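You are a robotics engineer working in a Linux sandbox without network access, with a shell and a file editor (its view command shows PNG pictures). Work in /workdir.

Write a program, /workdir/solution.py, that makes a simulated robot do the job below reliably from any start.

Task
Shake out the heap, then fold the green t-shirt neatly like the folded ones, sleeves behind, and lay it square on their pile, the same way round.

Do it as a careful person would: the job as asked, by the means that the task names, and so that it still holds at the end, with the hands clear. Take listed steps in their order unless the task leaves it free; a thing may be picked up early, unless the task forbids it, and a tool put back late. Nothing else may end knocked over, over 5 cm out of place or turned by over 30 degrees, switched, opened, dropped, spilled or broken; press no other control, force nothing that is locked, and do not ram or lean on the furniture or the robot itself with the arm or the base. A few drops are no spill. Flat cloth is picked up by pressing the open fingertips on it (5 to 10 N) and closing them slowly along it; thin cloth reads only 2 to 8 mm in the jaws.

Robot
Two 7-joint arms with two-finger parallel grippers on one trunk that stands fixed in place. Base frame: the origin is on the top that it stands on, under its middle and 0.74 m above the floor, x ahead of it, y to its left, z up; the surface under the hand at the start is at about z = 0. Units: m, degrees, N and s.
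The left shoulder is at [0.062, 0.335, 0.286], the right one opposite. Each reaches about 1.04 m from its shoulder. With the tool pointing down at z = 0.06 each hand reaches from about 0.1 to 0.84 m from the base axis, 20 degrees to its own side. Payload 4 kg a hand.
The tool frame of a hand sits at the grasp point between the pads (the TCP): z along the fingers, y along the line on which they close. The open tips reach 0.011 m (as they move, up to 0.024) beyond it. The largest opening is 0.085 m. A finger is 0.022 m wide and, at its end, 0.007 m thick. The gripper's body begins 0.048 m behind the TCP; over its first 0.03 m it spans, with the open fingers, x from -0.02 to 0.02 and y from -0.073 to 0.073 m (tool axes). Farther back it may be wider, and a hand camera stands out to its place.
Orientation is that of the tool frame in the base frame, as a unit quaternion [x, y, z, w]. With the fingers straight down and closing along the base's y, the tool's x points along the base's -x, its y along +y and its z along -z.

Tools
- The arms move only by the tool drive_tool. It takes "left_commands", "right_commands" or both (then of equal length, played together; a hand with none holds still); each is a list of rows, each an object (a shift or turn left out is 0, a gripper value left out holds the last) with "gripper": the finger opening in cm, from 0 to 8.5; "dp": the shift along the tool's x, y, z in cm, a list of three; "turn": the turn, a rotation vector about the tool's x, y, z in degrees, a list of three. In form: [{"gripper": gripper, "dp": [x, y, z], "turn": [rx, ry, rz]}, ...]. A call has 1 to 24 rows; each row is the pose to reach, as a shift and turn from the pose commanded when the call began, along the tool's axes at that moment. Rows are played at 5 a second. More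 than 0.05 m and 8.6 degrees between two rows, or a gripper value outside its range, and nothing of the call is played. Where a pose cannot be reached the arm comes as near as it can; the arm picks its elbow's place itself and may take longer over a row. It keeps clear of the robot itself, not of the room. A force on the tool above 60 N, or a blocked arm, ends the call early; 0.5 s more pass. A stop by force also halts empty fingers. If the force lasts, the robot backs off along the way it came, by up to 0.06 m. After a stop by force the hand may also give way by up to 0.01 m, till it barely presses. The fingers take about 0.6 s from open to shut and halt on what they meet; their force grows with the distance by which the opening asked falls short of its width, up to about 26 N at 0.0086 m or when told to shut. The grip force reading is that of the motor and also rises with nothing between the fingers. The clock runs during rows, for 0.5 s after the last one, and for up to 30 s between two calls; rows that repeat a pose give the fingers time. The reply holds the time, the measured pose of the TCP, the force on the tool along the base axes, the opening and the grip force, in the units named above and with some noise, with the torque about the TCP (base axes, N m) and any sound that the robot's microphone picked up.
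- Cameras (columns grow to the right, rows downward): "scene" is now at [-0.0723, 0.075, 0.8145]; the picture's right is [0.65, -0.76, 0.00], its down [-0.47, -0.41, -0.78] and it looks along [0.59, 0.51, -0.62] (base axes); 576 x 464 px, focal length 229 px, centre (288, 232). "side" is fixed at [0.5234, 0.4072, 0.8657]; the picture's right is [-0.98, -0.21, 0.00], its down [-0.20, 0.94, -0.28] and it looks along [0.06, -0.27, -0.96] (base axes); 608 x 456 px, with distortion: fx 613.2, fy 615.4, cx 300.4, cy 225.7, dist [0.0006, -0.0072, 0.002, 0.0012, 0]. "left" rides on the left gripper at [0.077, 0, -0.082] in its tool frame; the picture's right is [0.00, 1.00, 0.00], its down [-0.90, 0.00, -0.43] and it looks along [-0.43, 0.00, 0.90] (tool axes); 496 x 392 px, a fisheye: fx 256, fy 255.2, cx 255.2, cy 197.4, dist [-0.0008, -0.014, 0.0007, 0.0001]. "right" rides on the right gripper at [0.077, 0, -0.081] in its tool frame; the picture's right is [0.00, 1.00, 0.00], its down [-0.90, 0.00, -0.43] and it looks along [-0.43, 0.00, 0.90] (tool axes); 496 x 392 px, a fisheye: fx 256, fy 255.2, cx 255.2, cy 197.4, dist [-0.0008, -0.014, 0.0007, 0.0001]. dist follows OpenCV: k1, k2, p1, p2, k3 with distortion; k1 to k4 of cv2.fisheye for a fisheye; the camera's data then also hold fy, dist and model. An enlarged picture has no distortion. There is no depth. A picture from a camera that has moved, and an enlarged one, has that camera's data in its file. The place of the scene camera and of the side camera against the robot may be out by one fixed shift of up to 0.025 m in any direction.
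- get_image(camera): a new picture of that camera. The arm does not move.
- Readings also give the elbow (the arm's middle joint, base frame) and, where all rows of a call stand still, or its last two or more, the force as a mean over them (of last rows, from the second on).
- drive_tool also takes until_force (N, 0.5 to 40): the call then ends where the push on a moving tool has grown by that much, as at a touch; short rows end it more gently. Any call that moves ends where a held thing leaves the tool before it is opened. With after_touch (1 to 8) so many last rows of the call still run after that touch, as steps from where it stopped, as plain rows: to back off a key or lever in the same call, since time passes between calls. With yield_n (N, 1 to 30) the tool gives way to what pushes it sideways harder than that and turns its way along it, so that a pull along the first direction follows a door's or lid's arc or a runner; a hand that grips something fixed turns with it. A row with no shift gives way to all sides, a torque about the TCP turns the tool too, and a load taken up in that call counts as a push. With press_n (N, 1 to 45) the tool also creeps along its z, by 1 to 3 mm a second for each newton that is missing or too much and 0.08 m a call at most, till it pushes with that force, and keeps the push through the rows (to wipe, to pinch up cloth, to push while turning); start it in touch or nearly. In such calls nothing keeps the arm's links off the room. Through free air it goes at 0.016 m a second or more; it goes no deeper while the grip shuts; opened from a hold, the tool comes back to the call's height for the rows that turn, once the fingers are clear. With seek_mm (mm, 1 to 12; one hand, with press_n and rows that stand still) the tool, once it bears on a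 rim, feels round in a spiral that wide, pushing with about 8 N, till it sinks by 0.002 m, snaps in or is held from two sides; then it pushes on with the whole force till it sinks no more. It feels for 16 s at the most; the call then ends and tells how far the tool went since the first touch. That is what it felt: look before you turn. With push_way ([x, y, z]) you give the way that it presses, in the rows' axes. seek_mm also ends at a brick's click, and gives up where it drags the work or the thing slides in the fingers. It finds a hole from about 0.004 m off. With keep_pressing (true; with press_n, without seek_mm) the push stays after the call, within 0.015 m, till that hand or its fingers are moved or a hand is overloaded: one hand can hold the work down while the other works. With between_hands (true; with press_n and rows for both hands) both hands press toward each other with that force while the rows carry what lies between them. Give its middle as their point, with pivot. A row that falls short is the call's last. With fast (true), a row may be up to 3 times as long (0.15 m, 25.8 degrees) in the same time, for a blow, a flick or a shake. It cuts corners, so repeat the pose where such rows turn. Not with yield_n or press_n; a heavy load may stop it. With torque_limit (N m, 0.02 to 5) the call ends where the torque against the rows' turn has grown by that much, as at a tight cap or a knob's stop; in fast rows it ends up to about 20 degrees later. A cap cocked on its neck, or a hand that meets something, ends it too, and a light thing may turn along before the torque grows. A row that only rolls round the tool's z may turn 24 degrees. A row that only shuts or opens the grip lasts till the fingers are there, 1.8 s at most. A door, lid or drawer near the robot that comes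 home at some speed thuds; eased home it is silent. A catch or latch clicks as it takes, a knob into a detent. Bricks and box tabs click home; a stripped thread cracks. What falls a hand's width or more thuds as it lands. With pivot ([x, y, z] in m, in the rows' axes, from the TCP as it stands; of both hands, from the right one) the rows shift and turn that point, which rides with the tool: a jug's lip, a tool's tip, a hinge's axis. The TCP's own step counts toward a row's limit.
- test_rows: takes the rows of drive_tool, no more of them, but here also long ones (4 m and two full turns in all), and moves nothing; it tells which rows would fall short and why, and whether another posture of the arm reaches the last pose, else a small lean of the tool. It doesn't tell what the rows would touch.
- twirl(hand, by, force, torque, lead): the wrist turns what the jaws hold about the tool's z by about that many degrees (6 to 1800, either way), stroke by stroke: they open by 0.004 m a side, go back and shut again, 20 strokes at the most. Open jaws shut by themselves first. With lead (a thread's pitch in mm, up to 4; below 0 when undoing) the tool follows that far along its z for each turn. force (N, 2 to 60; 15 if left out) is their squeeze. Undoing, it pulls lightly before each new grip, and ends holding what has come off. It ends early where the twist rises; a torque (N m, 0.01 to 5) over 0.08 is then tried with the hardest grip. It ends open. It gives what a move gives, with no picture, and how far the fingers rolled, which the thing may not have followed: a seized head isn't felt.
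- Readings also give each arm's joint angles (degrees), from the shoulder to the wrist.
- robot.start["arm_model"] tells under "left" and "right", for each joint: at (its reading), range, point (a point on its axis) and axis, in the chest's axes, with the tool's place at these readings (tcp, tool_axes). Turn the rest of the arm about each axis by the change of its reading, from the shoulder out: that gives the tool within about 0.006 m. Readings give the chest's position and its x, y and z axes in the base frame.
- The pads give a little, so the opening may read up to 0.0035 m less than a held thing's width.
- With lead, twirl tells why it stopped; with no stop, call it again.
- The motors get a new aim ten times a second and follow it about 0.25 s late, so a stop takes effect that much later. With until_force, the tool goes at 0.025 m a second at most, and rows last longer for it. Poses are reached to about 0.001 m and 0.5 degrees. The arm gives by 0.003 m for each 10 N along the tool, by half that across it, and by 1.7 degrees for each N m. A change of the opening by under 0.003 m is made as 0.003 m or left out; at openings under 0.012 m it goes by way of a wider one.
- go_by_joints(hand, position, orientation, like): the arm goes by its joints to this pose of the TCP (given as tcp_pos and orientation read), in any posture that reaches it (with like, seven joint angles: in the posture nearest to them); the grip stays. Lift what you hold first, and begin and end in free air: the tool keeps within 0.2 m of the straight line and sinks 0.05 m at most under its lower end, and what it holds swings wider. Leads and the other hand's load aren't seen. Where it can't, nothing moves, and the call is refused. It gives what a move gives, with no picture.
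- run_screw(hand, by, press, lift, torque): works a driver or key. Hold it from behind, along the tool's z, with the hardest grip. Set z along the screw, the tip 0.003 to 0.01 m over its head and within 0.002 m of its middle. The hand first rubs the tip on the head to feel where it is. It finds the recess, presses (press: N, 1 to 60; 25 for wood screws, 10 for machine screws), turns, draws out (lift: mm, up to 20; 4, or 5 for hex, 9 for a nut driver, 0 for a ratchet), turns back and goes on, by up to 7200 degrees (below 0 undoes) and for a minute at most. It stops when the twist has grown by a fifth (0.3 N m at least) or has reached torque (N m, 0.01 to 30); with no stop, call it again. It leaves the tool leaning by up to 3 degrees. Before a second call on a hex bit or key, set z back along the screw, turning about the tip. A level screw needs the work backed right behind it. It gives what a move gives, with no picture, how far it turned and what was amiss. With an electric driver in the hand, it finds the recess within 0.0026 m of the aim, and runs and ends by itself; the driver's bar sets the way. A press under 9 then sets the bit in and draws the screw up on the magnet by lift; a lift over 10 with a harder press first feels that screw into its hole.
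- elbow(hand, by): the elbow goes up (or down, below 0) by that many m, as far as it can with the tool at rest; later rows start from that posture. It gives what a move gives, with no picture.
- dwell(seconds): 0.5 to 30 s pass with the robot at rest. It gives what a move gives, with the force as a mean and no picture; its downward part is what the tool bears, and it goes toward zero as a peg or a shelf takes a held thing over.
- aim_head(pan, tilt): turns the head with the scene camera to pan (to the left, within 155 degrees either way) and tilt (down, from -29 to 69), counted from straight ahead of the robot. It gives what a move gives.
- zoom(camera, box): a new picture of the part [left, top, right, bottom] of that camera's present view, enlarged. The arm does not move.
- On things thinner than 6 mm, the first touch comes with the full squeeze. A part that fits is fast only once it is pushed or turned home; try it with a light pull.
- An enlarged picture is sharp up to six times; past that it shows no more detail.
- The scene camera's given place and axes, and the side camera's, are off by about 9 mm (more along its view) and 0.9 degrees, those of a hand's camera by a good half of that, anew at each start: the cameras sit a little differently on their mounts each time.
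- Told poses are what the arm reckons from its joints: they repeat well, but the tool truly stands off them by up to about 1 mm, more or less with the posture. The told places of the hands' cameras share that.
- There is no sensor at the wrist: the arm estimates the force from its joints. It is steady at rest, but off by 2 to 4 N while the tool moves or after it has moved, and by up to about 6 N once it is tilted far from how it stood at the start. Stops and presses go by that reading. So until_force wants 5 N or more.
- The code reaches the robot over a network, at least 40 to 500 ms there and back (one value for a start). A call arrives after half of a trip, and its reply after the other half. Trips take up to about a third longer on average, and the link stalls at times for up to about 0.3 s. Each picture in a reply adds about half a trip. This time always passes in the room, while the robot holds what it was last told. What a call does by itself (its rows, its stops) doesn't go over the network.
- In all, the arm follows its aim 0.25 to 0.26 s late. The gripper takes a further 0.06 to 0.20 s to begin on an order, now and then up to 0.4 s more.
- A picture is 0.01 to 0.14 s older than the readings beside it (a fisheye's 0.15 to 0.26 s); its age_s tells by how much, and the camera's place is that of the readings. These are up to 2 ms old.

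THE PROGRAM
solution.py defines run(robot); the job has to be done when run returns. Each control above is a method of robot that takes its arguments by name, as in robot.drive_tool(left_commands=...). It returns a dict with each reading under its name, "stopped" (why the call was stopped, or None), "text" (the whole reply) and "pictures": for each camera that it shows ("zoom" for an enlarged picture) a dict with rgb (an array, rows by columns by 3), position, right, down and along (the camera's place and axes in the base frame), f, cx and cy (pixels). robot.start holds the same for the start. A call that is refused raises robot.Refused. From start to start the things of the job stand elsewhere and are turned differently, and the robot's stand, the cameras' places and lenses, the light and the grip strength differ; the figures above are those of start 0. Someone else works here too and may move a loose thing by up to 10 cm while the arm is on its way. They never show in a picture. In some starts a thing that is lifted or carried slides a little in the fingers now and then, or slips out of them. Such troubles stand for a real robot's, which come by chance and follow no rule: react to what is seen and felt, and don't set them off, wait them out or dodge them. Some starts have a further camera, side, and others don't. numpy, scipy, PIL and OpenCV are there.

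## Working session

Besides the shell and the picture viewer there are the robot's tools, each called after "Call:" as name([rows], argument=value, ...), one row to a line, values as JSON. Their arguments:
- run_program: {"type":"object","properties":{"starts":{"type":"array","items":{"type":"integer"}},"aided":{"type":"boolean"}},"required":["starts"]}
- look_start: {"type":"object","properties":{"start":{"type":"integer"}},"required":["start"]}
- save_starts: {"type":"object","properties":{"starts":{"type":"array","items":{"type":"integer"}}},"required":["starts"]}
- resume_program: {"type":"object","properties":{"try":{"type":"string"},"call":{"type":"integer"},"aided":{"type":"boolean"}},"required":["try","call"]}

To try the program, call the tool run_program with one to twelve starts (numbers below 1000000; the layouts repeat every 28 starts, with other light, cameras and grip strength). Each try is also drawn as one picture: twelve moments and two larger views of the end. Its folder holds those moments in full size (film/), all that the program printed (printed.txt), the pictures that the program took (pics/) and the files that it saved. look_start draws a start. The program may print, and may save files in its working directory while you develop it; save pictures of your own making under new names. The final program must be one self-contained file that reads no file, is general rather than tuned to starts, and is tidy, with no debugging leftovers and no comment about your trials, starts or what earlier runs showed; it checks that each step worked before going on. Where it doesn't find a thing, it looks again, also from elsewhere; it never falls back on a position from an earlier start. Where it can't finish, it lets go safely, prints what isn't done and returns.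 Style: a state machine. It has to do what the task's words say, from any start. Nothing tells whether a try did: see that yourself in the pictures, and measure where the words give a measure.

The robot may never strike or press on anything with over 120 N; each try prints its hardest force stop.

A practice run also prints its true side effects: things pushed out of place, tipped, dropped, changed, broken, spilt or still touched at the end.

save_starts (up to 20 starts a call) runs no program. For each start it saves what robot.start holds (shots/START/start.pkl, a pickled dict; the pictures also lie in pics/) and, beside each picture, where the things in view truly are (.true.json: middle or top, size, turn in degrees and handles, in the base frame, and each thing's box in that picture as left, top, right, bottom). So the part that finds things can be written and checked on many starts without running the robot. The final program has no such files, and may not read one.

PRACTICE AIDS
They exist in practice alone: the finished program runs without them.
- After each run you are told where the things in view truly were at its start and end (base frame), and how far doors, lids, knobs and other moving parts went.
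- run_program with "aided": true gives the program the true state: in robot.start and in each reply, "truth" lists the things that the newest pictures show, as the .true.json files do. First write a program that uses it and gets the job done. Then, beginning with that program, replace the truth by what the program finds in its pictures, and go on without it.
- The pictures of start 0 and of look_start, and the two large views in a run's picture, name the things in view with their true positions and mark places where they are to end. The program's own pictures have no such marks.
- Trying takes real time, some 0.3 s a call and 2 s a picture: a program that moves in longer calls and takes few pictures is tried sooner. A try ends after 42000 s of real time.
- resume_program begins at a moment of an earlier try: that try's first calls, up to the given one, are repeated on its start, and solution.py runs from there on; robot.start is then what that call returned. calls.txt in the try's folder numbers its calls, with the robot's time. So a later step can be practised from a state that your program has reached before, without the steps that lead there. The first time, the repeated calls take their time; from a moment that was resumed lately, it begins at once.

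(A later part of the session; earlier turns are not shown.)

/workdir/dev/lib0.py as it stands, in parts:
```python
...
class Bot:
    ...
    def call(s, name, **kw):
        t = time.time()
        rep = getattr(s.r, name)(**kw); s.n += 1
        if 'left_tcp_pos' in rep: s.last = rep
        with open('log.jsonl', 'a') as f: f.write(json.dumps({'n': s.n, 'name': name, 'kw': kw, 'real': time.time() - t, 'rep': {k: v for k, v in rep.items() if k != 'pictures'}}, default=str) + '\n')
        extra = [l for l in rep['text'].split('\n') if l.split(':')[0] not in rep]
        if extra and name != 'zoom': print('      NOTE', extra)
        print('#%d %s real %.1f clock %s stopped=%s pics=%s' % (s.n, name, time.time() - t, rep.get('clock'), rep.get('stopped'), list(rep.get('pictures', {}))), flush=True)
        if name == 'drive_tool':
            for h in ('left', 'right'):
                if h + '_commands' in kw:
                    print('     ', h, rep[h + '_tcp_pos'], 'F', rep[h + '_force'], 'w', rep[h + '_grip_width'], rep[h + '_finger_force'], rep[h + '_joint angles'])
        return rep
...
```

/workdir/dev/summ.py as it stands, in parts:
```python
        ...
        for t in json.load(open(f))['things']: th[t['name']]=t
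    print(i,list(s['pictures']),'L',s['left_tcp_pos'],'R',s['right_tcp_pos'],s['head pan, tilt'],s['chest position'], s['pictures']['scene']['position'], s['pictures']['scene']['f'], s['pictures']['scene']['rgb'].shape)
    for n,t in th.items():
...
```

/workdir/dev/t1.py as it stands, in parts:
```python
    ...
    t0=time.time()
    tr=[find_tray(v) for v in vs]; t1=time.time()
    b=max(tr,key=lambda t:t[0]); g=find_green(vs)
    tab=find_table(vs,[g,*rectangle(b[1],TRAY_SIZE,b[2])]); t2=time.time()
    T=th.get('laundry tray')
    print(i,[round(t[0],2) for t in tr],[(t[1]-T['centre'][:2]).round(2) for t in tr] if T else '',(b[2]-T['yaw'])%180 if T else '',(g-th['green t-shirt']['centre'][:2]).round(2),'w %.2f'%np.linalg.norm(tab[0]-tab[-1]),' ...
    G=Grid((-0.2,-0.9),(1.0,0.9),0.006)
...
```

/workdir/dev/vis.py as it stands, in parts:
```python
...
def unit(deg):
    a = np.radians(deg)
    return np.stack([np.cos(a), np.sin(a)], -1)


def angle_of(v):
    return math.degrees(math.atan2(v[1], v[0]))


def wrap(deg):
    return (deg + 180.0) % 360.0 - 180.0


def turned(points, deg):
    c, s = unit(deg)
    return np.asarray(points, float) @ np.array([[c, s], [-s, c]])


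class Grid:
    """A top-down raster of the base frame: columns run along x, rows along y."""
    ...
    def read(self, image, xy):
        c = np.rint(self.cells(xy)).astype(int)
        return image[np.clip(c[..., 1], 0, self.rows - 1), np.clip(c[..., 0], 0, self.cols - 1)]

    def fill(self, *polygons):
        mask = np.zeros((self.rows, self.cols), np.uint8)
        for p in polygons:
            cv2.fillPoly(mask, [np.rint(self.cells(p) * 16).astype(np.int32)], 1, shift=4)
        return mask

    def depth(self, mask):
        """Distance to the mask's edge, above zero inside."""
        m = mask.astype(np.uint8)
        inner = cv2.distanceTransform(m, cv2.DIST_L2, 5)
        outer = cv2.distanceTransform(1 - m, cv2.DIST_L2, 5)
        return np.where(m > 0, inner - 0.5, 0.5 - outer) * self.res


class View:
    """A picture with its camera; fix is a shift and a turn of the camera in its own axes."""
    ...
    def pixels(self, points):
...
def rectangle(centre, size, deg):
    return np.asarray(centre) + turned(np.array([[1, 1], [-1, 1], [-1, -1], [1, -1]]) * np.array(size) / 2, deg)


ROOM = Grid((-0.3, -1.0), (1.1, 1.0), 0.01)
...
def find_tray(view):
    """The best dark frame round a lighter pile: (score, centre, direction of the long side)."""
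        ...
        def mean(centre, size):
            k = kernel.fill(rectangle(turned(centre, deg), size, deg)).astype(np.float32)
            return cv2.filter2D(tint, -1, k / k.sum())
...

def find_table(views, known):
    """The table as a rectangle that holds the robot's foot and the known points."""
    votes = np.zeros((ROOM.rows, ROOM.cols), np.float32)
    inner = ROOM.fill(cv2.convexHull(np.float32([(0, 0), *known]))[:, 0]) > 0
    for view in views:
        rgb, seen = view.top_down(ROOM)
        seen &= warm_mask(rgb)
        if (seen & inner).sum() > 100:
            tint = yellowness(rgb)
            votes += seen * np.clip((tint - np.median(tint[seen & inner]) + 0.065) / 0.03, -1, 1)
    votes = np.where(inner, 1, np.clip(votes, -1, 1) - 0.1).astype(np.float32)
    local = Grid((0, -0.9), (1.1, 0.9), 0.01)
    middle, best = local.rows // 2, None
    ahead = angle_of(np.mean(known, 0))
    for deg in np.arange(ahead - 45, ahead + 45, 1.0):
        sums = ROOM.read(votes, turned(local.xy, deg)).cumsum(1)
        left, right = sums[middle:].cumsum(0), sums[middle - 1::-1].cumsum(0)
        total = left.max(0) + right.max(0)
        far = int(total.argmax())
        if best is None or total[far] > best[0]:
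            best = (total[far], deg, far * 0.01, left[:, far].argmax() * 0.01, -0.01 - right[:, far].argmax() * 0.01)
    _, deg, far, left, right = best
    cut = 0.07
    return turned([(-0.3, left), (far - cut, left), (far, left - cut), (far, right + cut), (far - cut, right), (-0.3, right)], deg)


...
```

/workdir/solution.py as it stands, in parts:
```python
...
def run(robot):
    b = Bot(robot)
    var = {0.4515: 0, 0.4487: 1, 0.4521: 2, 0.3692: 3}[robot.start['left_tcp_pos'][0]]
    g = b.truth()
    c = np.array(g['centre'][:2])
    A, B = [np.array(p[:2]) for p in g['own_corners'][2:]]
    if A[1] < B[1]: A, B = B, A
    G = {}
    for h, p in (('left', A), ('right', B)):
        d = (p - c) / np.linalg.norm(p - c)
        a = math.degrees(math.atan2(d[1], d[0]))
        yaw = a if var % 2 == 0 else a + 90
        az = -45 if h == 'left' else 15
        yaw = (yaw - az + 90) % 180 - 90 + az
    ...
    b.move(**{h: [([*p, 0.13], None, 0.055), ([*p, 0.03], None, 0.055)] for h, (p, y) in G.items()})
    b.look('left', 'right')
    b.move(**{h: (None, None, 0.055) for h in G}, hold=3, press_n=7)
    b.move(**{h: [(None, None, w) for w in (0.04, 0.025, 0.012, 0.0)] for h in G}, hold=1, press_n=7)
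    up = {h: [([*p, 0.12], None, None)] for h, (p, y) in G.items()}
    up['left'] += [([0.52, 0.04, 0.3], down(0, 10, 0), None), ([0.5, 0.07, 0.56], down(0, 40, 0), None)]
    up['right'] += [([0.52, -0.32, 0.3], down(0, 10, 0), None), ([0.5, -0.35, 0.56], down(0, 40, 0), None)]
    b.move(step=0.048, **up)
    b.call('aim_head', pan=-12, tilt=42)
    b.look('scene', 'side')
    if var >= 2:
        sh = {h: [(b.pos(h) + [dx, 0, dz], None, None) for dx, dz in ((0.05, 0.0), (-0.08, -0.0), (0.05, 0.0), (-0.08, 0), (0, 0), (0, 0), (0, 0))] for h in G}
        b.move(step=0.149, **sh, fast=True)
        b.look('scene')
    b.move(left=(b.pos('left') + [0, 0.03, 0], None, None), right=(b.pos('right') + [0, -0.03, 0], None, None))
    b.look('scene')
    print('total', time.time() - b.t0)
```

View /workdir/view/o.jpg

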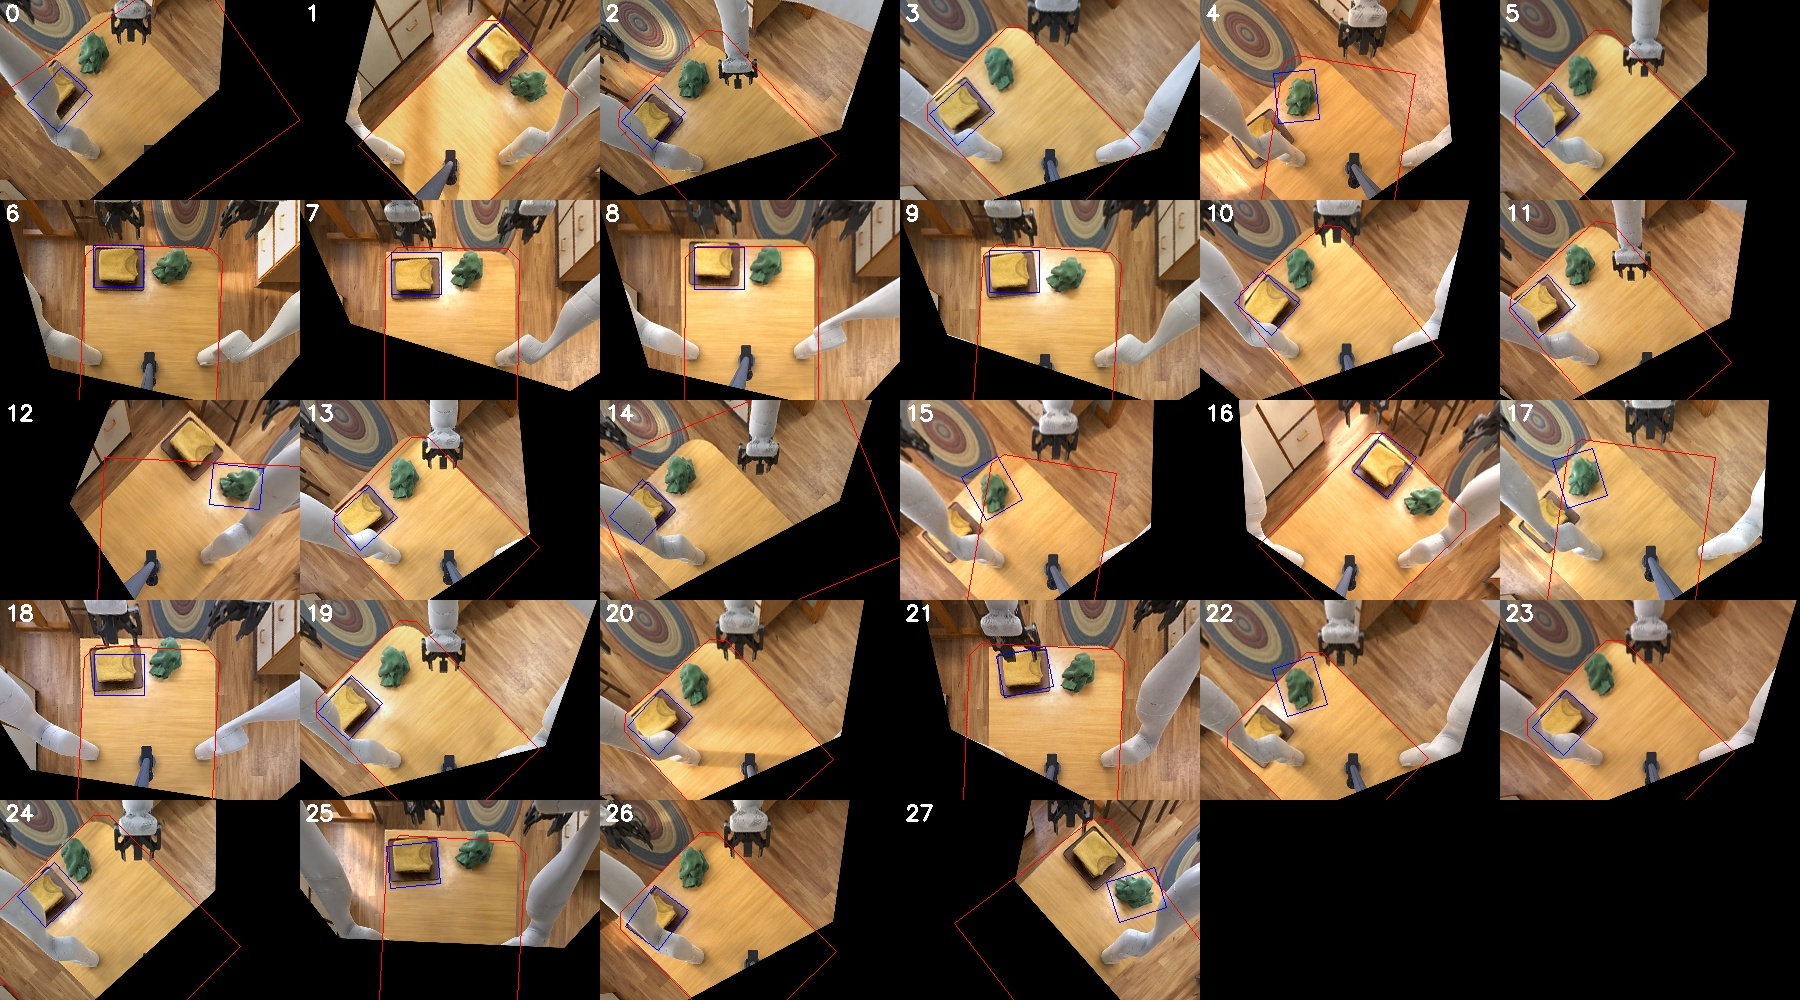

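```bash
cd /workdir; cat > dev/mot.py <<'E'
import math, time, json
import numpy as np
import cv2
from scipy.spatial.transform import Rotation as Rot
from vis import *

HANDS = ('left', 'right')
SIDE = {'left': 1.0, 'right': -1.0}
OTHER = {'left': 'right', 'right': 'left'}
UPPER_ARM, FOREARM, WRIST_TO_TCP = 0.421, 0.314, 0.309
FINGERS_DOWN = Rot.from_quat([1, 0, 0, 0])


class Failed(Exception):
    """A step did not do what it should."""


def shoulder(hand):
    return np.array([0.06, 0.33 * SIDE[hand], 0.286])


def bearing(hand, xy):
    return angle_of(np.asarray(xy)[:2] - shoulder(hand)[:2])


def pose(xy, z, heading, lean=(0.0, 0.0), grip=np.nan):
    """Place, direction of the tool's x, lean of the fingers from the vertical, opening."""
    return np.array([xy[0], xy[1], z, heading, lean[0], lean[1], grip], float)


def orientation(p):
    return Rot.from_rotvec([p[5], -p[4], 0], degrees=True) * Rot.from_euler('z', p[3], degrees=True) * FINGERS_DOWN


def tip_length(opening):
    """How far the fingertips reach beyond the TCP at this opening."""
    return 0.024 - 0.0572 * (0.996 - math.sqrt(1 - (opening / 0.1144 - 0.087) ** 2))


def reach_margin(hand, xy, z, outward):
    """How much room the arm has at a pose whose fingers lean away from the shoulder by `outward`."""
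    s, c = math.sin(math.radians(outward)), math.cos(math.radians(outward))
    r = np.linalg.norm(np.asarray(xy) - shoulder(hand)[:2], axis=-1) - WRIST_TO_TCP * s
    h = z + WRIST_TO_TCP * c - shoulder(hand)[2]
    d = np.hypot(r, h)
    bend = np.arccos(np.clip((FOREARM ** 2 + d * d - UPPER_ARM ** 2) / (2 * FOREARM * d), -1, 1))
    wrist = np.degrees(np.arctan2(h, r) - bend) + 90 - outward
    post = np.linalg.norm(xy, axis=-1) - WRIST_TO_TCP * s * 0.5 - 0.17
    return np.minimum.reduce([0.727 - d, d - 0.25, r - 0.16, (114 - wrist) * 0.004, post])


def lean_for(hand, xy, z, most=50):
    options = np.arange(0, most + 1, 5)
    room = np.array([reach_margin(hand, xy, z, a) for a in options])
    return options[(np.minimum(room, 0.03) - 0.0002 * options).argmax()] * unit(bearing(hand, xy))


def can_reach(hand, xy, z, most):
    return np.max([reach_margin(hand, xy, z, a) for a in np.arange(0, most + 1, 5)], 0)


class Rig:
    """The robot's arms and cameras."""

    def __init__(self, robot):
        self.robot, self.last = robot, robot.start
        self.heading = {h: 0.0 for h in HANDS}
        self.fix = {h: np.zeros(6) for h in HANDS}
        self.mount = {}
        for h in HANDS:
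            view, tool = View(robot.start['pictures'][h]), self.turn_of(h).as_matrix()
            self.mount[h] = (tool.T @ (view.at - self.place(h)), tool.T @ view.axes, view.pic)
        self.n = 0

    def call(self, name, **args):
        t = time.time()
        try:
            reply = getattr(self.robot, name)(**args)
        except self.robot.Refused as refusal:
            raise Failed(f'{name} was refused: {refusal}') from None
        if 'left_tcp_pos' in reply:
            self.last = reply
        self.n += 1
        self.reply = reply
        with open('log.jsonl', 'a') as f: f.write(json.dumps({'n': self.n, 'name': name, 'kw': args, 'real': time.time() - t, 'rep': {k: v for k, v in reply.items() if k != 'pictures'}}, default=str) + '\n')
        print('#%d %s real %.0f clock %s %s' % (self.n, name, time.time() - t, reply.get('clock'), reply.get('stopped') or ''), {k: v for k, v in args.items() if 'commands' not in k and name == 'drive_tool'} or '', flush=True)
        extra = [l for l in reply['text'].split('\n') if l.split(':')[0] not in reply]
        if extra and name not in ('zoom', 'get_image'): print('      NOTE', extra)
        if name == 'drive_tool':
            for h in HANDS:
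                if h + '_commands' in args:
                    print('     ', h[0], len(args[h + '_commands']), reply[h + '_tcp_pos'], 'F', reply[h + '_force'], 'w', reply[h + '_grip_width'], reply[h + '_finger_force'], [int(a) for a in reply[h + '_joint angles']])
        return reply

    def place(self, hand):
        return np.array(self.last[hand + '_tcp_pos'], float)

    def turn_of(self, hand):
        return Rot.from_quat(self.last[hand + '_orientation'])

    def force(self, hand):
        return np.array(self.last[hand + '_force'], float)

    def opening(self, hand):
        return self.last[hand + '_grip_width']

    def pose(self, hand):
        turn = self.turn_of(hand)
        z = turn.apply([0, 0, 1])
        lean = math.degrees(math.acos(np.clip(-z[2], -1, 1))) * unit(angle_of(z))
        x = (Rot.from_rotvec([-lean[1], lean[0], 0], degrees=True) * turn).apply([1, 0, 0])
        self.heading[hand] += wrap(angle_of(x) - self.heading[hand])
        return pose(self.place(hand), self.place(hand)[2], self.heading[hand], lean)

    def settle_posture(self, hand, goal):
        """Go to a pose by the joints, elbow up and the last joint well inside its range."""
        side, az = SIDE[hand], bearing(hand, goal)
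        like = [-az * side, 25, 0, 85, 0, 70, wrap(az - goal[3]) * side]
        self.call('go_by_joints', hand=hand, position=goal[:3].tolist(),
                  orientation=orientation(goal).as_quat().tolist(), like=[float(a) for a in like])
        self.heading[hand] = goal[3]

    def play(self, rows, **options):
        """Play equally long lists of poses, one for each row; returns why it stopped, if it did."""
        count = len(next(iter(rows.values())))
        size = math.ceil(count / math.ceil(count / 24))
        for first in range(0, count, size):
            args = {}
            for hand, poses in rows.items():
                back, origin = self.turn_of(hand).inv(), self.place(hand)
                args[hand + '_commands'] = [
                    {'dp': (back.apply(p[:3] - origin) * 100).tolist(),
                     'turn': (back * orientation(p)).as_rotvec(degrees=True).tolist(),
                     **({} if np.isnan(p[6]) else {'gripper': float(p[6] * 100)})}
                    for p in poses[first:first + size]]
            stopped = self.call('drive_tool', **args, **options)['stopped']
            for hand, poses in rows.items():
                aim = poses[first:first + size][-1]
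                short = np.linalg.norm(self.place(hand) - aim[:3]) > 0.015
                self.heading[hand] = (poses[first][3] + aim[3]) / 2 if stopped or short else aim[3]
                if short and not stopped and 'press_n' not in options:
                    stopped = f'the {hand} arm fell short'
            if stopped:
                return stopped
        return None

    def rows(self, goals, speed, rest=0):
        """Rows that take the hands through their goals together, at this speed in m/s."""
        goals = {h: np.atleast_2d(g) for h, g in goals.items()}
        now = {h: self.pose(h) for h in goals}
        rows = {h: [] for h in goals}
        step, turn = speed / 5, 22.0 if speed > 0.25 else 7.8
        for k in range(max(len(g) for g in goals.values())):
            aim = {h: g[min(k, len(g) - 1)] for h, g in goals.items()}
            count = max(max(np.linalg.norm(aim[h][:3] - now[h][:3]) / step,
                            np.linalg.norm(aim[h][3:6] - now[h][3:6]) / turn, 0.5) for h in goals)
            for share in np.linspace(0, 1, math.ceil(count) + 1)[1:]:
                for h in goals:
                    rows[h].append(np.append(now[h][:6] + share * (aim[h][:6] - now[h][:6]), aim[h][6]))
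            now = aim
        return {h: r + r[-1:] * rest for h, r in rows.items()}

    def move(self, goals, speed=0.24, rest=0, **options):
        if speed > 0.25:
            options['fast'] = True
        stopped = self.play(self.rows(goals, speed, rest), **options)
        if stopped:
            raise Failed(stopped)

    def picture(self, camera):
        return View(self.call('get_image', camera=camera)['pictures'][camera], self.fix.get(camera))

    def close_up(self, hand, centre, half):
        """An enlarged picture of a round patch of the table."""
        offset, axes, pic = self.mount[hand]
        tool = self.turn_of(hand).as_matrix()
        right, down, along = (tool @ axes).T
        view = View({**pic, 'position': self.place(hand) + tool @ offset, 'right': right, 'down': down, 'along': along})
        rim = np.asarray(centre)[:2] + half * unit(np.arange(0, 360, 30))
        uv = view.pixels(np.column_stack([rim, np.full(len(rim), 0.02)]))
        size = view.rgb.shape[1::-1]
        box = np.clip([uv.min(0), uv.max(0)], 0, size).ravel().round().astype(int).tolist()
        return View(self.call('zoom', camera=hand, box=box)['pictures']['zoom'], self.fix[hand])

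    def view_pose(self, hand, target, height):
        """A pose from which the hand's camera looks down on the target, clear of the fingers."""
        az = bearing(hand, target)
        for outward in np.arange(7, 60, 4):
            p = pose((0, 0), 0, az, outward * unit(az), 0.085)
            eye = np.append(target[:2] - height * math.tan(math.radians(outward - 7)) * unit(az), height)
            p[:3] = eye - orientation(p).apply(self.mount[hand][0])
            if reach_margin(hand, p[:2], p[2], outward) > 0.015:
                break
        return p
E
cat > dev/exp3.py <<'E'
import sys; sys.path.insert(0, '/workdir/dev')
import pickle
from mot import *

def which(robot):
    for i in range(28):
        s = pickle.load(open(f'/workdir/shots/{i}/start.pkl', 'rb'))
        if np.allclose(s['left_tcp_pos'], robot.start['left_tcp_pos'], atol=0.002) and np.allclose(s['right_tcp_pos'], robot.start['right_tcp_pos'], atol=0.002): return i

def park(h): return pose((0.36, 0.36 * SIDE[h]), 0.36, 0, grip=0.085)

class Exp:
    def __init__(s, robot):
        s.r = Rig(robot); s.things = {}; s.note(robot.start)
    def note(s, rep):
        t = rep.get('truth'); t = t.get('things') if isinstance(t, dict) else t
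        for x in t or []: s.things[x['name']] = x
        s.g = s.things['green t-shirt']
    def show(s, tag):
        s.note(s.r.reply); print('TRUTH', tag, {k: v for k, v in s.g.items() if k not in ('name', 'box', 'corners')})
    def nearest(s, xy): return min(HANDS, key=lambda h: abs(np.linalg.norm(xy - shoulder(h)[:2]) - 0.42))
    def look(s, xy, half, height, tag, raw=False):
        h = s.nearest(xy); r = s.r
        goals = {h: r.view_pose(h, xy, height), OTHER[h]: park(OTHER[h])}
        for k in HANDS:
            p = r.pose(k)
            if p[2] < 0.2: p[2] = 0.2; p[4:6] = lean_for(k, p, 0.2) if False else p[4:6]
            goals[k] = [p, goals[k]]
        r.move(goals, 0.5, rest=1)
        if raw: r.picture(h)
        v = r.close_up(h, xy, half); s.show(tag)
        return v
    def setup(s):
        t = s.things['laundry tray']; phi = wrap(t['yaw'] + 180); c = turned(t['centre'][:2], -phi)
        table = turned([(-0.3, c[1] + 0.17), (c[0] + 0.14, c[1] + 0.17), (c[0] + 0.14, c[1] - 0.48), (c[0] + 0.05, c[1] - 0.57), (-0.3, c[1] - 0.57)], phi)
        m = ROOM.fill(table); m[ROOM.fill(rectangle(t['centre'][:2], (0.25, 0.3), phi)) > 0] = 0
        for q, rad in (((0, 0), 0.075), ((0.06, 0.33), 0.06), ((0.06, -0.33), 0.06)): m[np.linalg.norm(ROOM.xy - q, axis=-1) < rad] = 0
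        s.free = ROOM.depth(m)
        s.low = {h: np.maximum(can_reach(h, ROOM.xy, 0.03, 0), can_reach(h, ROOM.xy, 0.03, 20) - 0.05) for h in HANDS}
        s.high = {h: can_reach(h, ROOM.xy, 0.45, 45) for h in HANDS}
    def plan(s, span, trail, hang, ways, alpha_now):
        cen = Grid((0.1, -0.5), (0.8, 0.6), 0.02).xy.reshape(-1, 2); best = None
        for way in ways:
            for al in range(-90, 91, 10):
                f, l = unit(al) * way, unit(al + 90)
                pts = np.array([-a * f + b * l for a, b in trail])
                room = ROOM.read(s.free, cen[:, None] + pts).min(1)
                room = np.minimum(room, ROOM.read(s.free, cen[:, None] - (hang + 0.07) * f + np.outer([-0.1, 0, 0.1], l)).min(1) + 0.02)
                reach = np.min([ROOM.read(m[h], cen + SIDE[h] * span / 2 * l - back * f) for h in HANDS for m, back in ((s.low, 0), (s.high, hang + 0.07))], 0)
                later = np.max([ROOM.read(s.low[h], cen[:, None] + pts) for h in HANDS], 0).min(1)
                score = np.minimum(room, 0.06) + 2 * np.minimum(reach, 0.02) + np.minimum(later, 0.03) - 0.0001 * abs(al) - 0.0001 * abs(al - alpha_now) + 0.01 * room
                k = score.argmax()
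                if best is None or score[k] > best[0]: best = (score[k], cen[k], al, way, room[k], reach[k], later[k])
        print('PLAN', best)
        return best[1:4]
    def heading(s, h, axis, places, turn):
        def cost(psi):
            return max(abs(psi + t - bearing(h, p)) for p, t in zip(places, turn))
        return min((wrap(axis + 90) + 180 * k for k in range(-3, 4)), key=cost)
    def pinch(s, at, mode, w=0.055):
        r = s.r
        hover = {h: pose(p[:2], 0.16, p[3], p[4:6], w) for h, p in at.items()}
        r.move(hover, 0.5, rest=1)
        zt = lambda p, o, gap: gap + tip_length(o) * math.cos(math.radians(np.linalg.norm(p[4:6]))) + 0.011 * math.sin(math.radians(np.linalg.norm(p[4:6])))
        tipfix = lambda p: p[:2] - 0.022 * np.sin(np.radians(np.linalg.norm(p[4:6]))) * unit(angle_of(p[4:6]))
        r.move({h: [pose(tipfix(p), 0.05, p[3], p[4:6], w), pose(tipfix(p), zt(p, w, 0.006), p[3], p[4:6], w)] for h, p in at.items()}, 0.2)
        ws = np.linspace(w, 0, 7)[1:]
        if mode == 0:
            rows = {h: [pose(tipfix(p), zt(p, w, 0.0005), p[3], p[4:6])] * 2 + [pose(tipfix(p) + 0.0003 * (i % 2), zt(p, o, 0.0005), p[3], p[4:6], o) for i, o in enumerate(ws)] for h, p in at.items()}
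            print(r.play({h: v + [v[-1] + [0, 0, 0.0005 * k, 0, 0, 0, 0] for k in (1, 2, 3)] for h, v in rows.items()}))
        elif mode == 1:
            P = {h: r.pose(h) for h in at}
            print(r.play({h: [p] * 3 + [np.append(p[:6] + [0.0004 * (i % 2), 0, 0, 0, 0, 0], o) for i, o in enumerate([*ws, 0, 0])] for h, p in P.items()}, press_n=7))
        else:
            P = {h: r.pose(h) for h in at}
            print(r.play({h: [p] * 3 + [np.append(p[:6], 0.0)] for h, p in P.items()}, press_n=7))
    def pair(s, mid, al, span, z, psi, grip=np.nan, most=45):
        out = {}
        for h in HANDS:
            xy = mid + SIDE[h] * span / 2 * unit(al + 90)
            out[h] = pose(xy, z, psi[h] + al, lean_for(h, xy, z, most), grip)
        return out
    def seq(s, *pairs): return {h: [p[h] for p in pairs] for h in HANDS}
    def cycle(s, pts, axes, span, trail, hang, ways, mode, tag, feel=False, shake=False):
        r = s.r
        d = pts['left'] - pts['right']; a0 = wrap(angle_of(d) - 90); m0 = (pts['left'] + pts['right']) / 2; d0 = np.linalg.norm(d)
        end, al, way = s.plan(span, trail, hang, ways, a0)
        f = unit(al) * way; top = end - (hang + 0.07) * f
        at = {}; psi = {}
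        for h in HANDS:
            side = SIDE[h] * span / 2 * unit(al + 90)
            hd = s.heading(h, axes[h], [pts[h], top + side, end + side], [0, al - a0, al - a0])
            at[h] = pose(pts[h], 0, hd, lean_for(h, pts[h], 0.03, 30)); psi[h] = hd - a0
        print(tag, 'a0', a0, 'd0', d0, at)
        s.pinch(at, mode)
        H = hang + 0.08
        first = min(span, max(d0, 0.28))
        lift = {h: np.append(r.pose(h)[:6] + [0, 0, 0.06, 0, 0, 0], 0.0) for h in HANDS}
        r.move(s.seq(lift, s.pair(0.7 * m0 + 0.3 * top, 0.8 * a0 + 0.2 * al, (d0 + first) / 2, H * 0.75, psi), s.pair(top, al, first, H + 0.03, psi)))
        if feel:
            print(r.play(r.rows(s.pair(top, al, 0.46, H + 0.03, psi), 0.05), until_force=5))
            span = np.linalg.norm(r.place('left') - r.place('right')) - 0.015; print('SPAN', span)
        if shake:
            r.move(s.seq(*[s.pair(top + dx * f, al, span, H + 0.03 + dz, psi) for dx, dz in ((0, -0.07), (0, 0.0), (0, -0.07), (0, 0.0), (0, -0.07), (0, 0))]), 0.7, rest=1)
        r.picture('scene'); s.show(tag + ' hanging')
        r.move(s.seq(s.pair(top + 0.02 * f, al, span, hang + 0.045, psi), s.pair((top + end) / 2 + 0.02 * f, al, span, hang / 2 + 0.03, psi), s.pair(end - 0.04 * f, al, span, 0.045, psi, most=30), s.pair(end, al, span - 0.005, 0.032, psi, most=30)), 0.2)
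        P = {h: r.pose(h) for h in HANDS}
        r.move({h: [np.append(p[:6], 0.05), np.append(p[:6] + [0, 0, 0.04, 0, 0, 0], 0.05)] for h, p in P.items()}, 0.1)
        return end - f * hang / 2

def assign(a, b):
    return {'left': a, 'right': b} if a[1] > b[1] else {'left': b, 'right': a}

def run(robot):
    i = which(robot); e = Exp(robot); r = e.r
    k = [6, 7, 8, 9, 25, 0, 2, 4, 14, 24, 16, 27].index(i)
    mode, hemvar = k % 3, (k // 3) % 3
    print('START', i, 'mode', mode, 'hemvar', hemvar)
    for h in sorted(HANDS, key=lambda h: -SIDE[h] * r.place(h)[1]):
        r.settle_posture(h, pose((0.42, 0.30 * SIDE[h]), 0.42, 0, (20, 0)))
    for h in HANDS: r.picture(h)
    c = np.array(e.g['centre'][:2])
    r.call('aim_head', pan=angle_of(c) * 0.6, tilt=52); r.picture('scene')
    for turn, z, x in ((100, 0.40, 0.40), (-100, 0.30, 0.46)):
        r.move({h: pose((x, 0.22 * SIDE[h]), z, turn * SIDE[h]) for h in HANDS}, 0.5, rest=2)
        for h in HANDS: r.picture(h)
    e.setup()
    pile = np.array(e.things['laundry tray']['centre'][:2])
    e.look(pile, 0.2, 0.42, 'pile', raw=True)
    e.look(c, 0.2, 0.42, 'heap', raw=True)
    A, B = [np.array(p[:2]) for p in e.g['own_corners'][2:]]
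    opts = [{'left': A, 'right': B}, {'left': B, 'right': A}]
    room = lambda o: min(can_reach(h, o[h], 0.03, 15) for h in HANDS) - 0.002 * max(0, abs(wrap(angle_of(o['left'] - o['right']) - 90)) - 80)
    if max(map(room, opts)) < 0.01:
        h = e.nearest(c); o = OTHER[h]
        P = min((A, B), key=lambda p: np.linalg.norm(p - shoulder(o)[:2])); Q = A + B - P
        cen = ROOM.xy.reshape(-1, 2); dq = np.linalg.norm(cen - Q, axis=1)
        sc = np.minimum(e.low[o].ravel(), 0.03) + np.minimum(e.free.ravel(), 0.05) + np.minimum(e.low[h].ravel(), 0.02) - 0.1 * np.linalg.norm(cen - P, axis=1) - np.maximum(dq - 0.33, 0) - np.maximum(0.27 - dq, 0)
        to = cen[sc.argmax()]; turn = wrap(angle_of(to - Q) - angle_of(P - c)); print('PULL', h, P, to, turn)
        hd = e.heading(h, angle_of(P - c), [P, to], [0, turn])
        e.pinch({h: pose(P - 0.005 * unit(angle_of(P - c)), 0, hd, lean_for(h, P, 0.03, 30))}, mode)
        p = r.pose(h)
        r.move({h: [np.append(p[:6] + [0, 0, 0.03, 0, 0, 0], 0), pose(to, 0.05, hd + turn), pose(to, 0.034, hd + turn), pose(to, 0.034, hd + turn, grip=0.05), pose(to, 0.08, hd + turn)]}, 0.2)
        e.look((to + Q) / 2, 0.25, 0.48, 'pulled')
        A, B = [np.array(p[:2]) for p in e.g['own_corners'][2:]]; c = np.array(e.g['centre'][:2])
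        opts = [{'left': A, 'right': B}, {'left': B, 'right': A}]
    o = max(opts, key=room); print('LEFT HAS', 'A' if o['left'] is A else 'B')
    axes = {h: angle_of(o[h] - c) for h in HANDS}
    mid = e.cycle({h: o[h] - 0.005 * unit(axes[h]) for h in HANDS}, axes, 0.37, [(a, b) for a, w in ((0, 0.21), (0.14, 0.16), (0.28, 0.16)) for b in (-w, -w / 2, 0, w / 2, w)], 0.26, (1, -1), mode, 'sleeves', feel=True, shake=True)
    e.look(mid, 0.28, 0.52, 'after sleeves')
    o = assign(*[np.array(p[:2]) for p in e.g['own_corners'][:2]])
    l = unit(angle_of(o['left'] - o['right'])); up = unit(angle_of(l) + 90)
    up *= np.sign(up @ (np.array(e.g['centre'][:2]) - o['left']))
    if hemvar == 0: pts = {h: o[h] + 0.02 * up - SIDE[h] * 0.012 * l for h in HANDS}; axes = {h: angle_of(l) for h in HANDS}
    if hemvar == 1: pts = {h: o[h] + 0.012 * up - SIDE[h] * 0.02 * l for h in HANDS}; axes = {h: angle_of(up) for h in HANDS}
    if hemvar == 2: pts = {h: o[h] + 0.015 * up - SIDE[h] * 0.015 * l for h in HANDS}; axes = {h: angle_of(up - SIDE[h] * l) for h in HANDS}
    span = np.linalg.norm(pts['left'] - pts['right']) - (0.01 if hemvar != 1 else -0.005)
    mid = e.cycle(pts, axes, span, [(a, b) for a, w in ((0, 0.15), (0.12, 0.15), (0.25, 0.21), (0.36, 0.14)) for b in (-w, -w / 2, 0, w / 2, w)], 0.36, (1, -1), mode, 'hem')
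    e.look(mid, 0.28, 0.52, 'after hem')
    neck = np.array(e.g['neck'][:2]); o = assign(*[np.array(p[:2]) for p in e.g['own_corners'][:2]])
    l = unit(angle_of(o['left'] - o['right'])); up = unit(angle_of(l) + 90); up *= np.sign(up @ (neck - o['left']))
    pts = {h: neck - 0.015 * up + SIDE[h] * 0.11 * l for h in HANDS}
    mid = e.cycle(pts, {h: angle_of(up) for h in HANDS}, 0.222, [(a, b) for a, w in ((0, 0.14), (0.1, 0.21), (0.22, 0.15), (0.36, 0.15)) for b in (-w, -w / 2, 0, w / 2, w)], 0.35, (1, -1), mode, 'shoulders')
    e.look(mid, 0.28, 0.52, 'after shoulders')
E
cat > dev/fake.py <<'E'
"""A kinematic stand-in for the robot, to catch program errors and reach problems before a slow try."""
import sys; sys.path.insert(0, '/workdir/dev')
import pickle, json, glob, copy, numpy as np
from scipy.spatial.transform import Rotation as Rot
class Fake:
    class Refused(Exception): pass
    def __init__(s, i):
        s.start = pickle.load(open(f'/workdir/shots/{i}/start.pkl', 'rb')); th = {}
        for f in glob.glob(f'/workdir/shots/{i}/pics/*.true.json'):
            for t in json.load(open(f))['things']: th[t['name']] = t
        s.start['truth'] = list(th.values()); s.st = {k: v for k, v in s.start.items() if k not in ('pictures', 'arm_model')}; s.st['text'] = ''
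    def go_by_joints(s, hand, position, orientation, like):
        s.st[hand + '_tcp_pos'] = position; s.st[hand + '_orientation'] = orientation; return dict(s.st)
    def aim_head(s, **k): return dict(s.st)
    def dwell(s, **k): return dict(s.st)
    def get_image(s, camera): return {'text': '', 'pictures': s.start['pictures'], 'truth': s.st['truth']}
    def zoom(s, camera, box):
        assert box[2] > box[0] + 5 and box[3] > box[1] + 5, box
        return {'text': '', 'pictures': {'zoom': s.start['pictures']['scene']}, 'truth': s.st['truth']}
    def drive_tool(s, left_commands=None, right_commands=None, fast=False, **k):
        json.dumps([left_commands, right_commands, k])
        for h, rows in (('left', left_commands), ('right', right_commands)):
            if not rows: continue
            assert len(rows) <= 24
            P, R = np.array(s.st[h + '_tcp_pos']), Rot.from_quat(s.st[h + '_orientation']); p0, r0 = P, R
            for row in rows:
                p, r = P + R.apply(np.array(row['dp']) / 100), R * Rot.from_rotvec(row['turn'], degrees=True)
                m = 3 if fast else 1
                if np.linalg.norm(p - p0) > 0.05 * m or np.degrees((r0.inv() * r).magnitude()) > 8.6 * m: raise s.Refused('row too long')
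                w = p - 0.309 * r.apply([0, 0, 1]) - [0.06, 0.33 if h == 'left' else -0.33, 0.286]
                if not 0.245 < np.linalg.norm(w) < 0.733 or np.hypot(*w[:2]) < 0.12: print('!!! REACH', h, p.round(3), np.linalg.norm(w), np.hypot(*w[:2]))
                p0, r0 = p, r
                if 'gripper' in row: assert 0 <= row['gripper'] <= 8.5; s.st[h + '_grip_width'] = max(row['gripper'] / 100, 0.004)
            s.st[h + '_tcp_pos'] = p.round(4).tolist(); s.st[h + '_orientation'] = r.as_quat().tolist()
        s.st['clock'] = round(s.st['clock'] + 0.2 * len(left_commands or right_commands) + 0.7, 1)
        return dict(s.st)
E
mkdir -p /tmp/fk; cd /tmp/fk; python3 - <<'E' 2>&1 | grep -E "START|PLAN|!!!|Error|Trace|File|PULL|LEFT|clock_end" | cut -c1-200 | sed 's/np.float[0-9]*//g' | head -120
import sys; sys.path.insert(0,'/workdir/dev')
import fake, exp3, numpy as np
np.set_printoptions(precision=3,suppress=True,legacy='1.25')
for i in [6,0,4,14,16,27]:
    f=fake.Fake(i); exp3.run(f); print('clock_end',f.st['clock'])
E
```

```text
START 6 mode 0 hemvar 0
LEFT HAS A
PLAN (0.1111975643176421, array([0.38, 0.  ]), 70, 1, 0.065, 0.04532529792994289, 0.023132079158279667)
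PLAN (0.09537348041287422, array([ 0.6 , -0.18]), -10, 1, 0.035, 0.031246117974981058, 0.06304236969341952)
PLAN (0.07848832756096694, array([ 0.6 , -0.24]), -30, 1, 0.022999998, 0.019617424563283234, 0.10624289466598485)
clock_end 70.9
START 0 mode 2 hemvar 1
PULL left [0.531 0.377] [0.44 0.29] 30.56686006877942
LEFT HAS A
PLAN (0.1234861734243, array([0.52, 0.2 ]), 60, 1, 0.058937997, 0.020262975904404484, 0.07331050121192884)
!!! REACH right [0.704 0.278 0.16 ] 0.7451553538416241 0.7315773489527425
!!! REACH right [0.704 0.278 0.16 ] 0.7451553538416241 0.7315773489527425
!!! REACH right [0.702 0.276 0.123] 0.7354476954719323 0.7279230179917199
PLAN (0.1252924793446803, array([ 0.56, -0.04]), -40, 1, 0.072969, 0.03697715603592214, 0.03615528128088305)
!!! REACH right [0.639 0.337 0.16 ] 0.742850280961712 0.7292293576555878
!!! REACH right [0.639 0.337 0.16 ] 0.742850280961712 0.7292293576555878
!!! REACH right [0.637 0.335 0.123] 0.7331241652374603 0.7255753916736155
PLAN (0.1252924793446803, array([0.58, 0.02]), -30, 1, 0.072969, 0.03128773769361965, 0.032484567313165874)
clock_end 74.4
START 4 mode 1 hemvar 2
LEFT HAS A
PLAN (0.07857718965942574, array([0.22, 0.32]), -50, -1, 0.030969, 0.045406592285380104, 0.022834320426283458)
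PLAN (0.0525759867745324, array([0.38, 0.02]), -70, 1, -0.005, 0.05014523939868235, 0.025668565041706712)
PLAN (0.06105337350754244, array([0.44, 0.04]), -60, 1, 0.005, 0.08600919437635246, 0.02204595200076037)
clock_end 69.7
START 14 mode 2 hemvar 2
PULL left [0.627 0.382] [0.55 0.24] -40.06630125851376
LEFT HAS A
PLAN (0.11414671590170983, array([0.44, 0.08]), -50, 1, 0.058968995, 0.03164454972637645, 0.05372513561411933)
!!! REACH right [0.623 0.385 0.16 ] 0.7682190350143037 0.7550558932292328
!!! REACH right [0.623 0.385 0.16 ] 0.7682190350143037 0.7550558932292328
!!! REACH right [0.62  0.382 0.123] 0.7586784870901332 0.7513864878480122
!!! REACH right [0.618 0.379 0.087] 0.7508312520468131 0.7477211904940269
!!! REACH right [0.616 0.376 0.05 ] 0.7447266942697829 0.7440558932292328
!!! REACH right [0.616 0.376 0.028] 0.7441242027984205 0.7440558932292328
!!! REACH right [0.616 0.376 0.028] 0.7440782422555045 0.744009666085917
!!! REACH right [0.616 0.376 0.028] 0.7440782422555045 0.744009666085917
!!! REACH right [0.616 0.376 0.028] 0.7440782422555045 0.744009666085917
!!! REACH right [0.616 0.376 0.028] 0.7440782422555045 0.744009666085917
!!! REACH right [0.616 0.376 0.058] 0.7450896198338859 0.744009666085917
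!!! REACH right [0.616 0.376 0.088] 0.7473049260980206 0.744009666085917
PLAN (0.08301221167941222, array([0.18, 0.08]), 40, -1, 0.036999997, 0.019274952418527003, 0.02104973174542807)
!!! REACH right [0.559 0.451 0.16 ] 0.7849661749349583 0.7720886036808899
!!! REACH right [0.559 0.451 0.16 ] 0.7849661749349583 0.7720886036808899
!!! REACH right [0.557 0.447 0.123] 0.775523232806031 0.768391106123122
!!! REACH right [0.555 0.444 0.087] 0.7677809817816256 0.7647398548847684
!!! REACH right [0.553 0.441 0.05 ] 0.7617444056649014 0.7610886036808898
!!! REACH right [0.553 0.441 0.028] 0.7611553846581919 0.7610886036808898
!!! REACH right [0.553 0.441 0.028] 0.7611800813763472 0.7611130460814208
!!! REACH right [0.553 0.441 0.028] 0.7611800813763472 0.7611130460814208
!!! REACH right [0.553 0.441 0.028] 0.7611800813763472 0.7611130460814208
!!! REACH right [0.553 0.441 0.028] 0.7611800813763472 0.7611130460814208
!!! REACH right [0.553 0.441 0.058] 0.7621687656092095 0.761113046081421
!!! REACH right [0.553 0.441 0.089] 0.7643345721975617 0.761113046081421
!!! REACH right [0.552 0.437 0.129] 0.7523327721817754 0.7451990491431942
!!! REACH right [0.551 0.433 0.169] 0.742191149624895 0.7296021983387223
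!!! REACH right [0.549 0.428 0.209] 0.7339242750862178 0.7143439301536503
PLAN (0.08727257653825428, array([0.5 , 0.08]), -50, 1, 0.022999998, 0.08163917430558654, 0.03391724146307146)
clock_end 76.0
START 16 mode 1 hemvar 0
LEFT HAS A
PLAN (0.05444269199958481, array([ 0.46, -0.28]), 30, 1, 0.009, 0.05590987413228268, 0.011551142226525202)
PLAN (0.05430601834716071, array([ 0.36, -0.02]), 70, 1, -0.005, 0.03723082923316018, 0.026977156035922045)
!!! REACH right [ 0.168 -0.188  0.271] 0.29026821232402644 0.09115542596388485
!!! REACH right [ 0.098 -0.242  0.294] 0.2966904848835977 0.08126254541006918
PLAN (0.05732886231123867, array([0.42, 0.14]), 70, 1, -0.005, 0.054809776746088, 0.0309975124224178)
clock_end 68.3
START 27 mode 2 hemvar 0
PULL right [ 0.497 -0.379] [ 0.4  -0.28] 33.528867269726504
LEFT HAS A
PLAN (0.07840278919308336, array([ 0.48, -0.1 ]), -20, 1, 0.016968999, 0.017200451466693495, 0.036155281280882995)
PLAN (0.07657329878335574, array([ 0.3 , -0.24]), 70, -1, 0.016968999, 0.027144366711647272, 0.032484567313165874)
!!! REACH left [ 0.456 -0.475  0.16 ] 0.7558002481341545 0.7424169524071605
!!! REACH left [ 0.456 -0.475  0.16 ] 0.7558002481341545 0.7424169524071605
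!!! REACH left [ 0.455 -0.471  0.123] 0.7461565228404129 0.7387409315345219
!!! REACH left [ 0.453 -0.468  0.087] 0.7382422645669313 0.7350789419215671
!!! REACH left [ 0.451 -0.465  0.089] 0.7347979900294985 0.7314463868324873
PLAN (0.0846875487372996, array([0.4, 0.1]), 70, 1, 0.036999997, 0.06065897701498979, 0.017882942280559422)
clock_end 74.8
```

```bash
cd /workdir; python3 - <<'E'
s=open('dev/vis.py').read()
s=s.replace("def find_table(views, known):","def find_table(views, known, along):")
s=s.replace("tint - np.median(tint[seen & inner]) + 0.065","tint - np.percentile(tint[seen & inner], 60) + 0.06")
s=s.replace("""    ahead = angle_of(np.mean(known, 0))
    for deg in np.arange(ahead - 45, ahead + 45, 1.0):""","""    ahead = along + 90 * round(wrap(angle_of(np.mean(known, 0)) - along) / 90)
    for deg in np.arange(ahead - 15, ahead + 15.1, 1.0):""")
open('dev/vis.py','w').write(s)
s=open('dev/t1.py').read()
s=s.replace("tr=[find_tray(v) for v in vs]; t1=time.time()","T=th.get('laundry tray') or {1:dict(centre=[0.68,-0.27,0],yaw=132),12:dict(centre=[0.68,-0.27,0],yaw=132)}[i]; tr=[(1,np.array(T['centre'][:2]),T['yaw']+90)]; t1=time.time()")
s=s.replace("TRAY_SIZE,b[2])]); t2","TRAY_SIZE,b[2])],b[2]); t2")
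open('dev/t1.py','w').write(s)
E
python3 dev/t1.py | awk '{print $1,$(NF-2)}' | tr '\n' ';'
```

```text
0 0.81;1 0.79;2 0.80;3 0.79;4 1.07;5 0.81;6 0.81;7 0.78;8 0.79;9 0.81;10 0.78;11 0.79;12 0.81;13 0.79;14 0.80;15 0.82;16 0.79;17 0.94;18 0.80;19 0.81;20 0.80;21 0.82;22 0.81;23 0.81;24 0.80;25 0.79;26 0.81;27 0.80;
```

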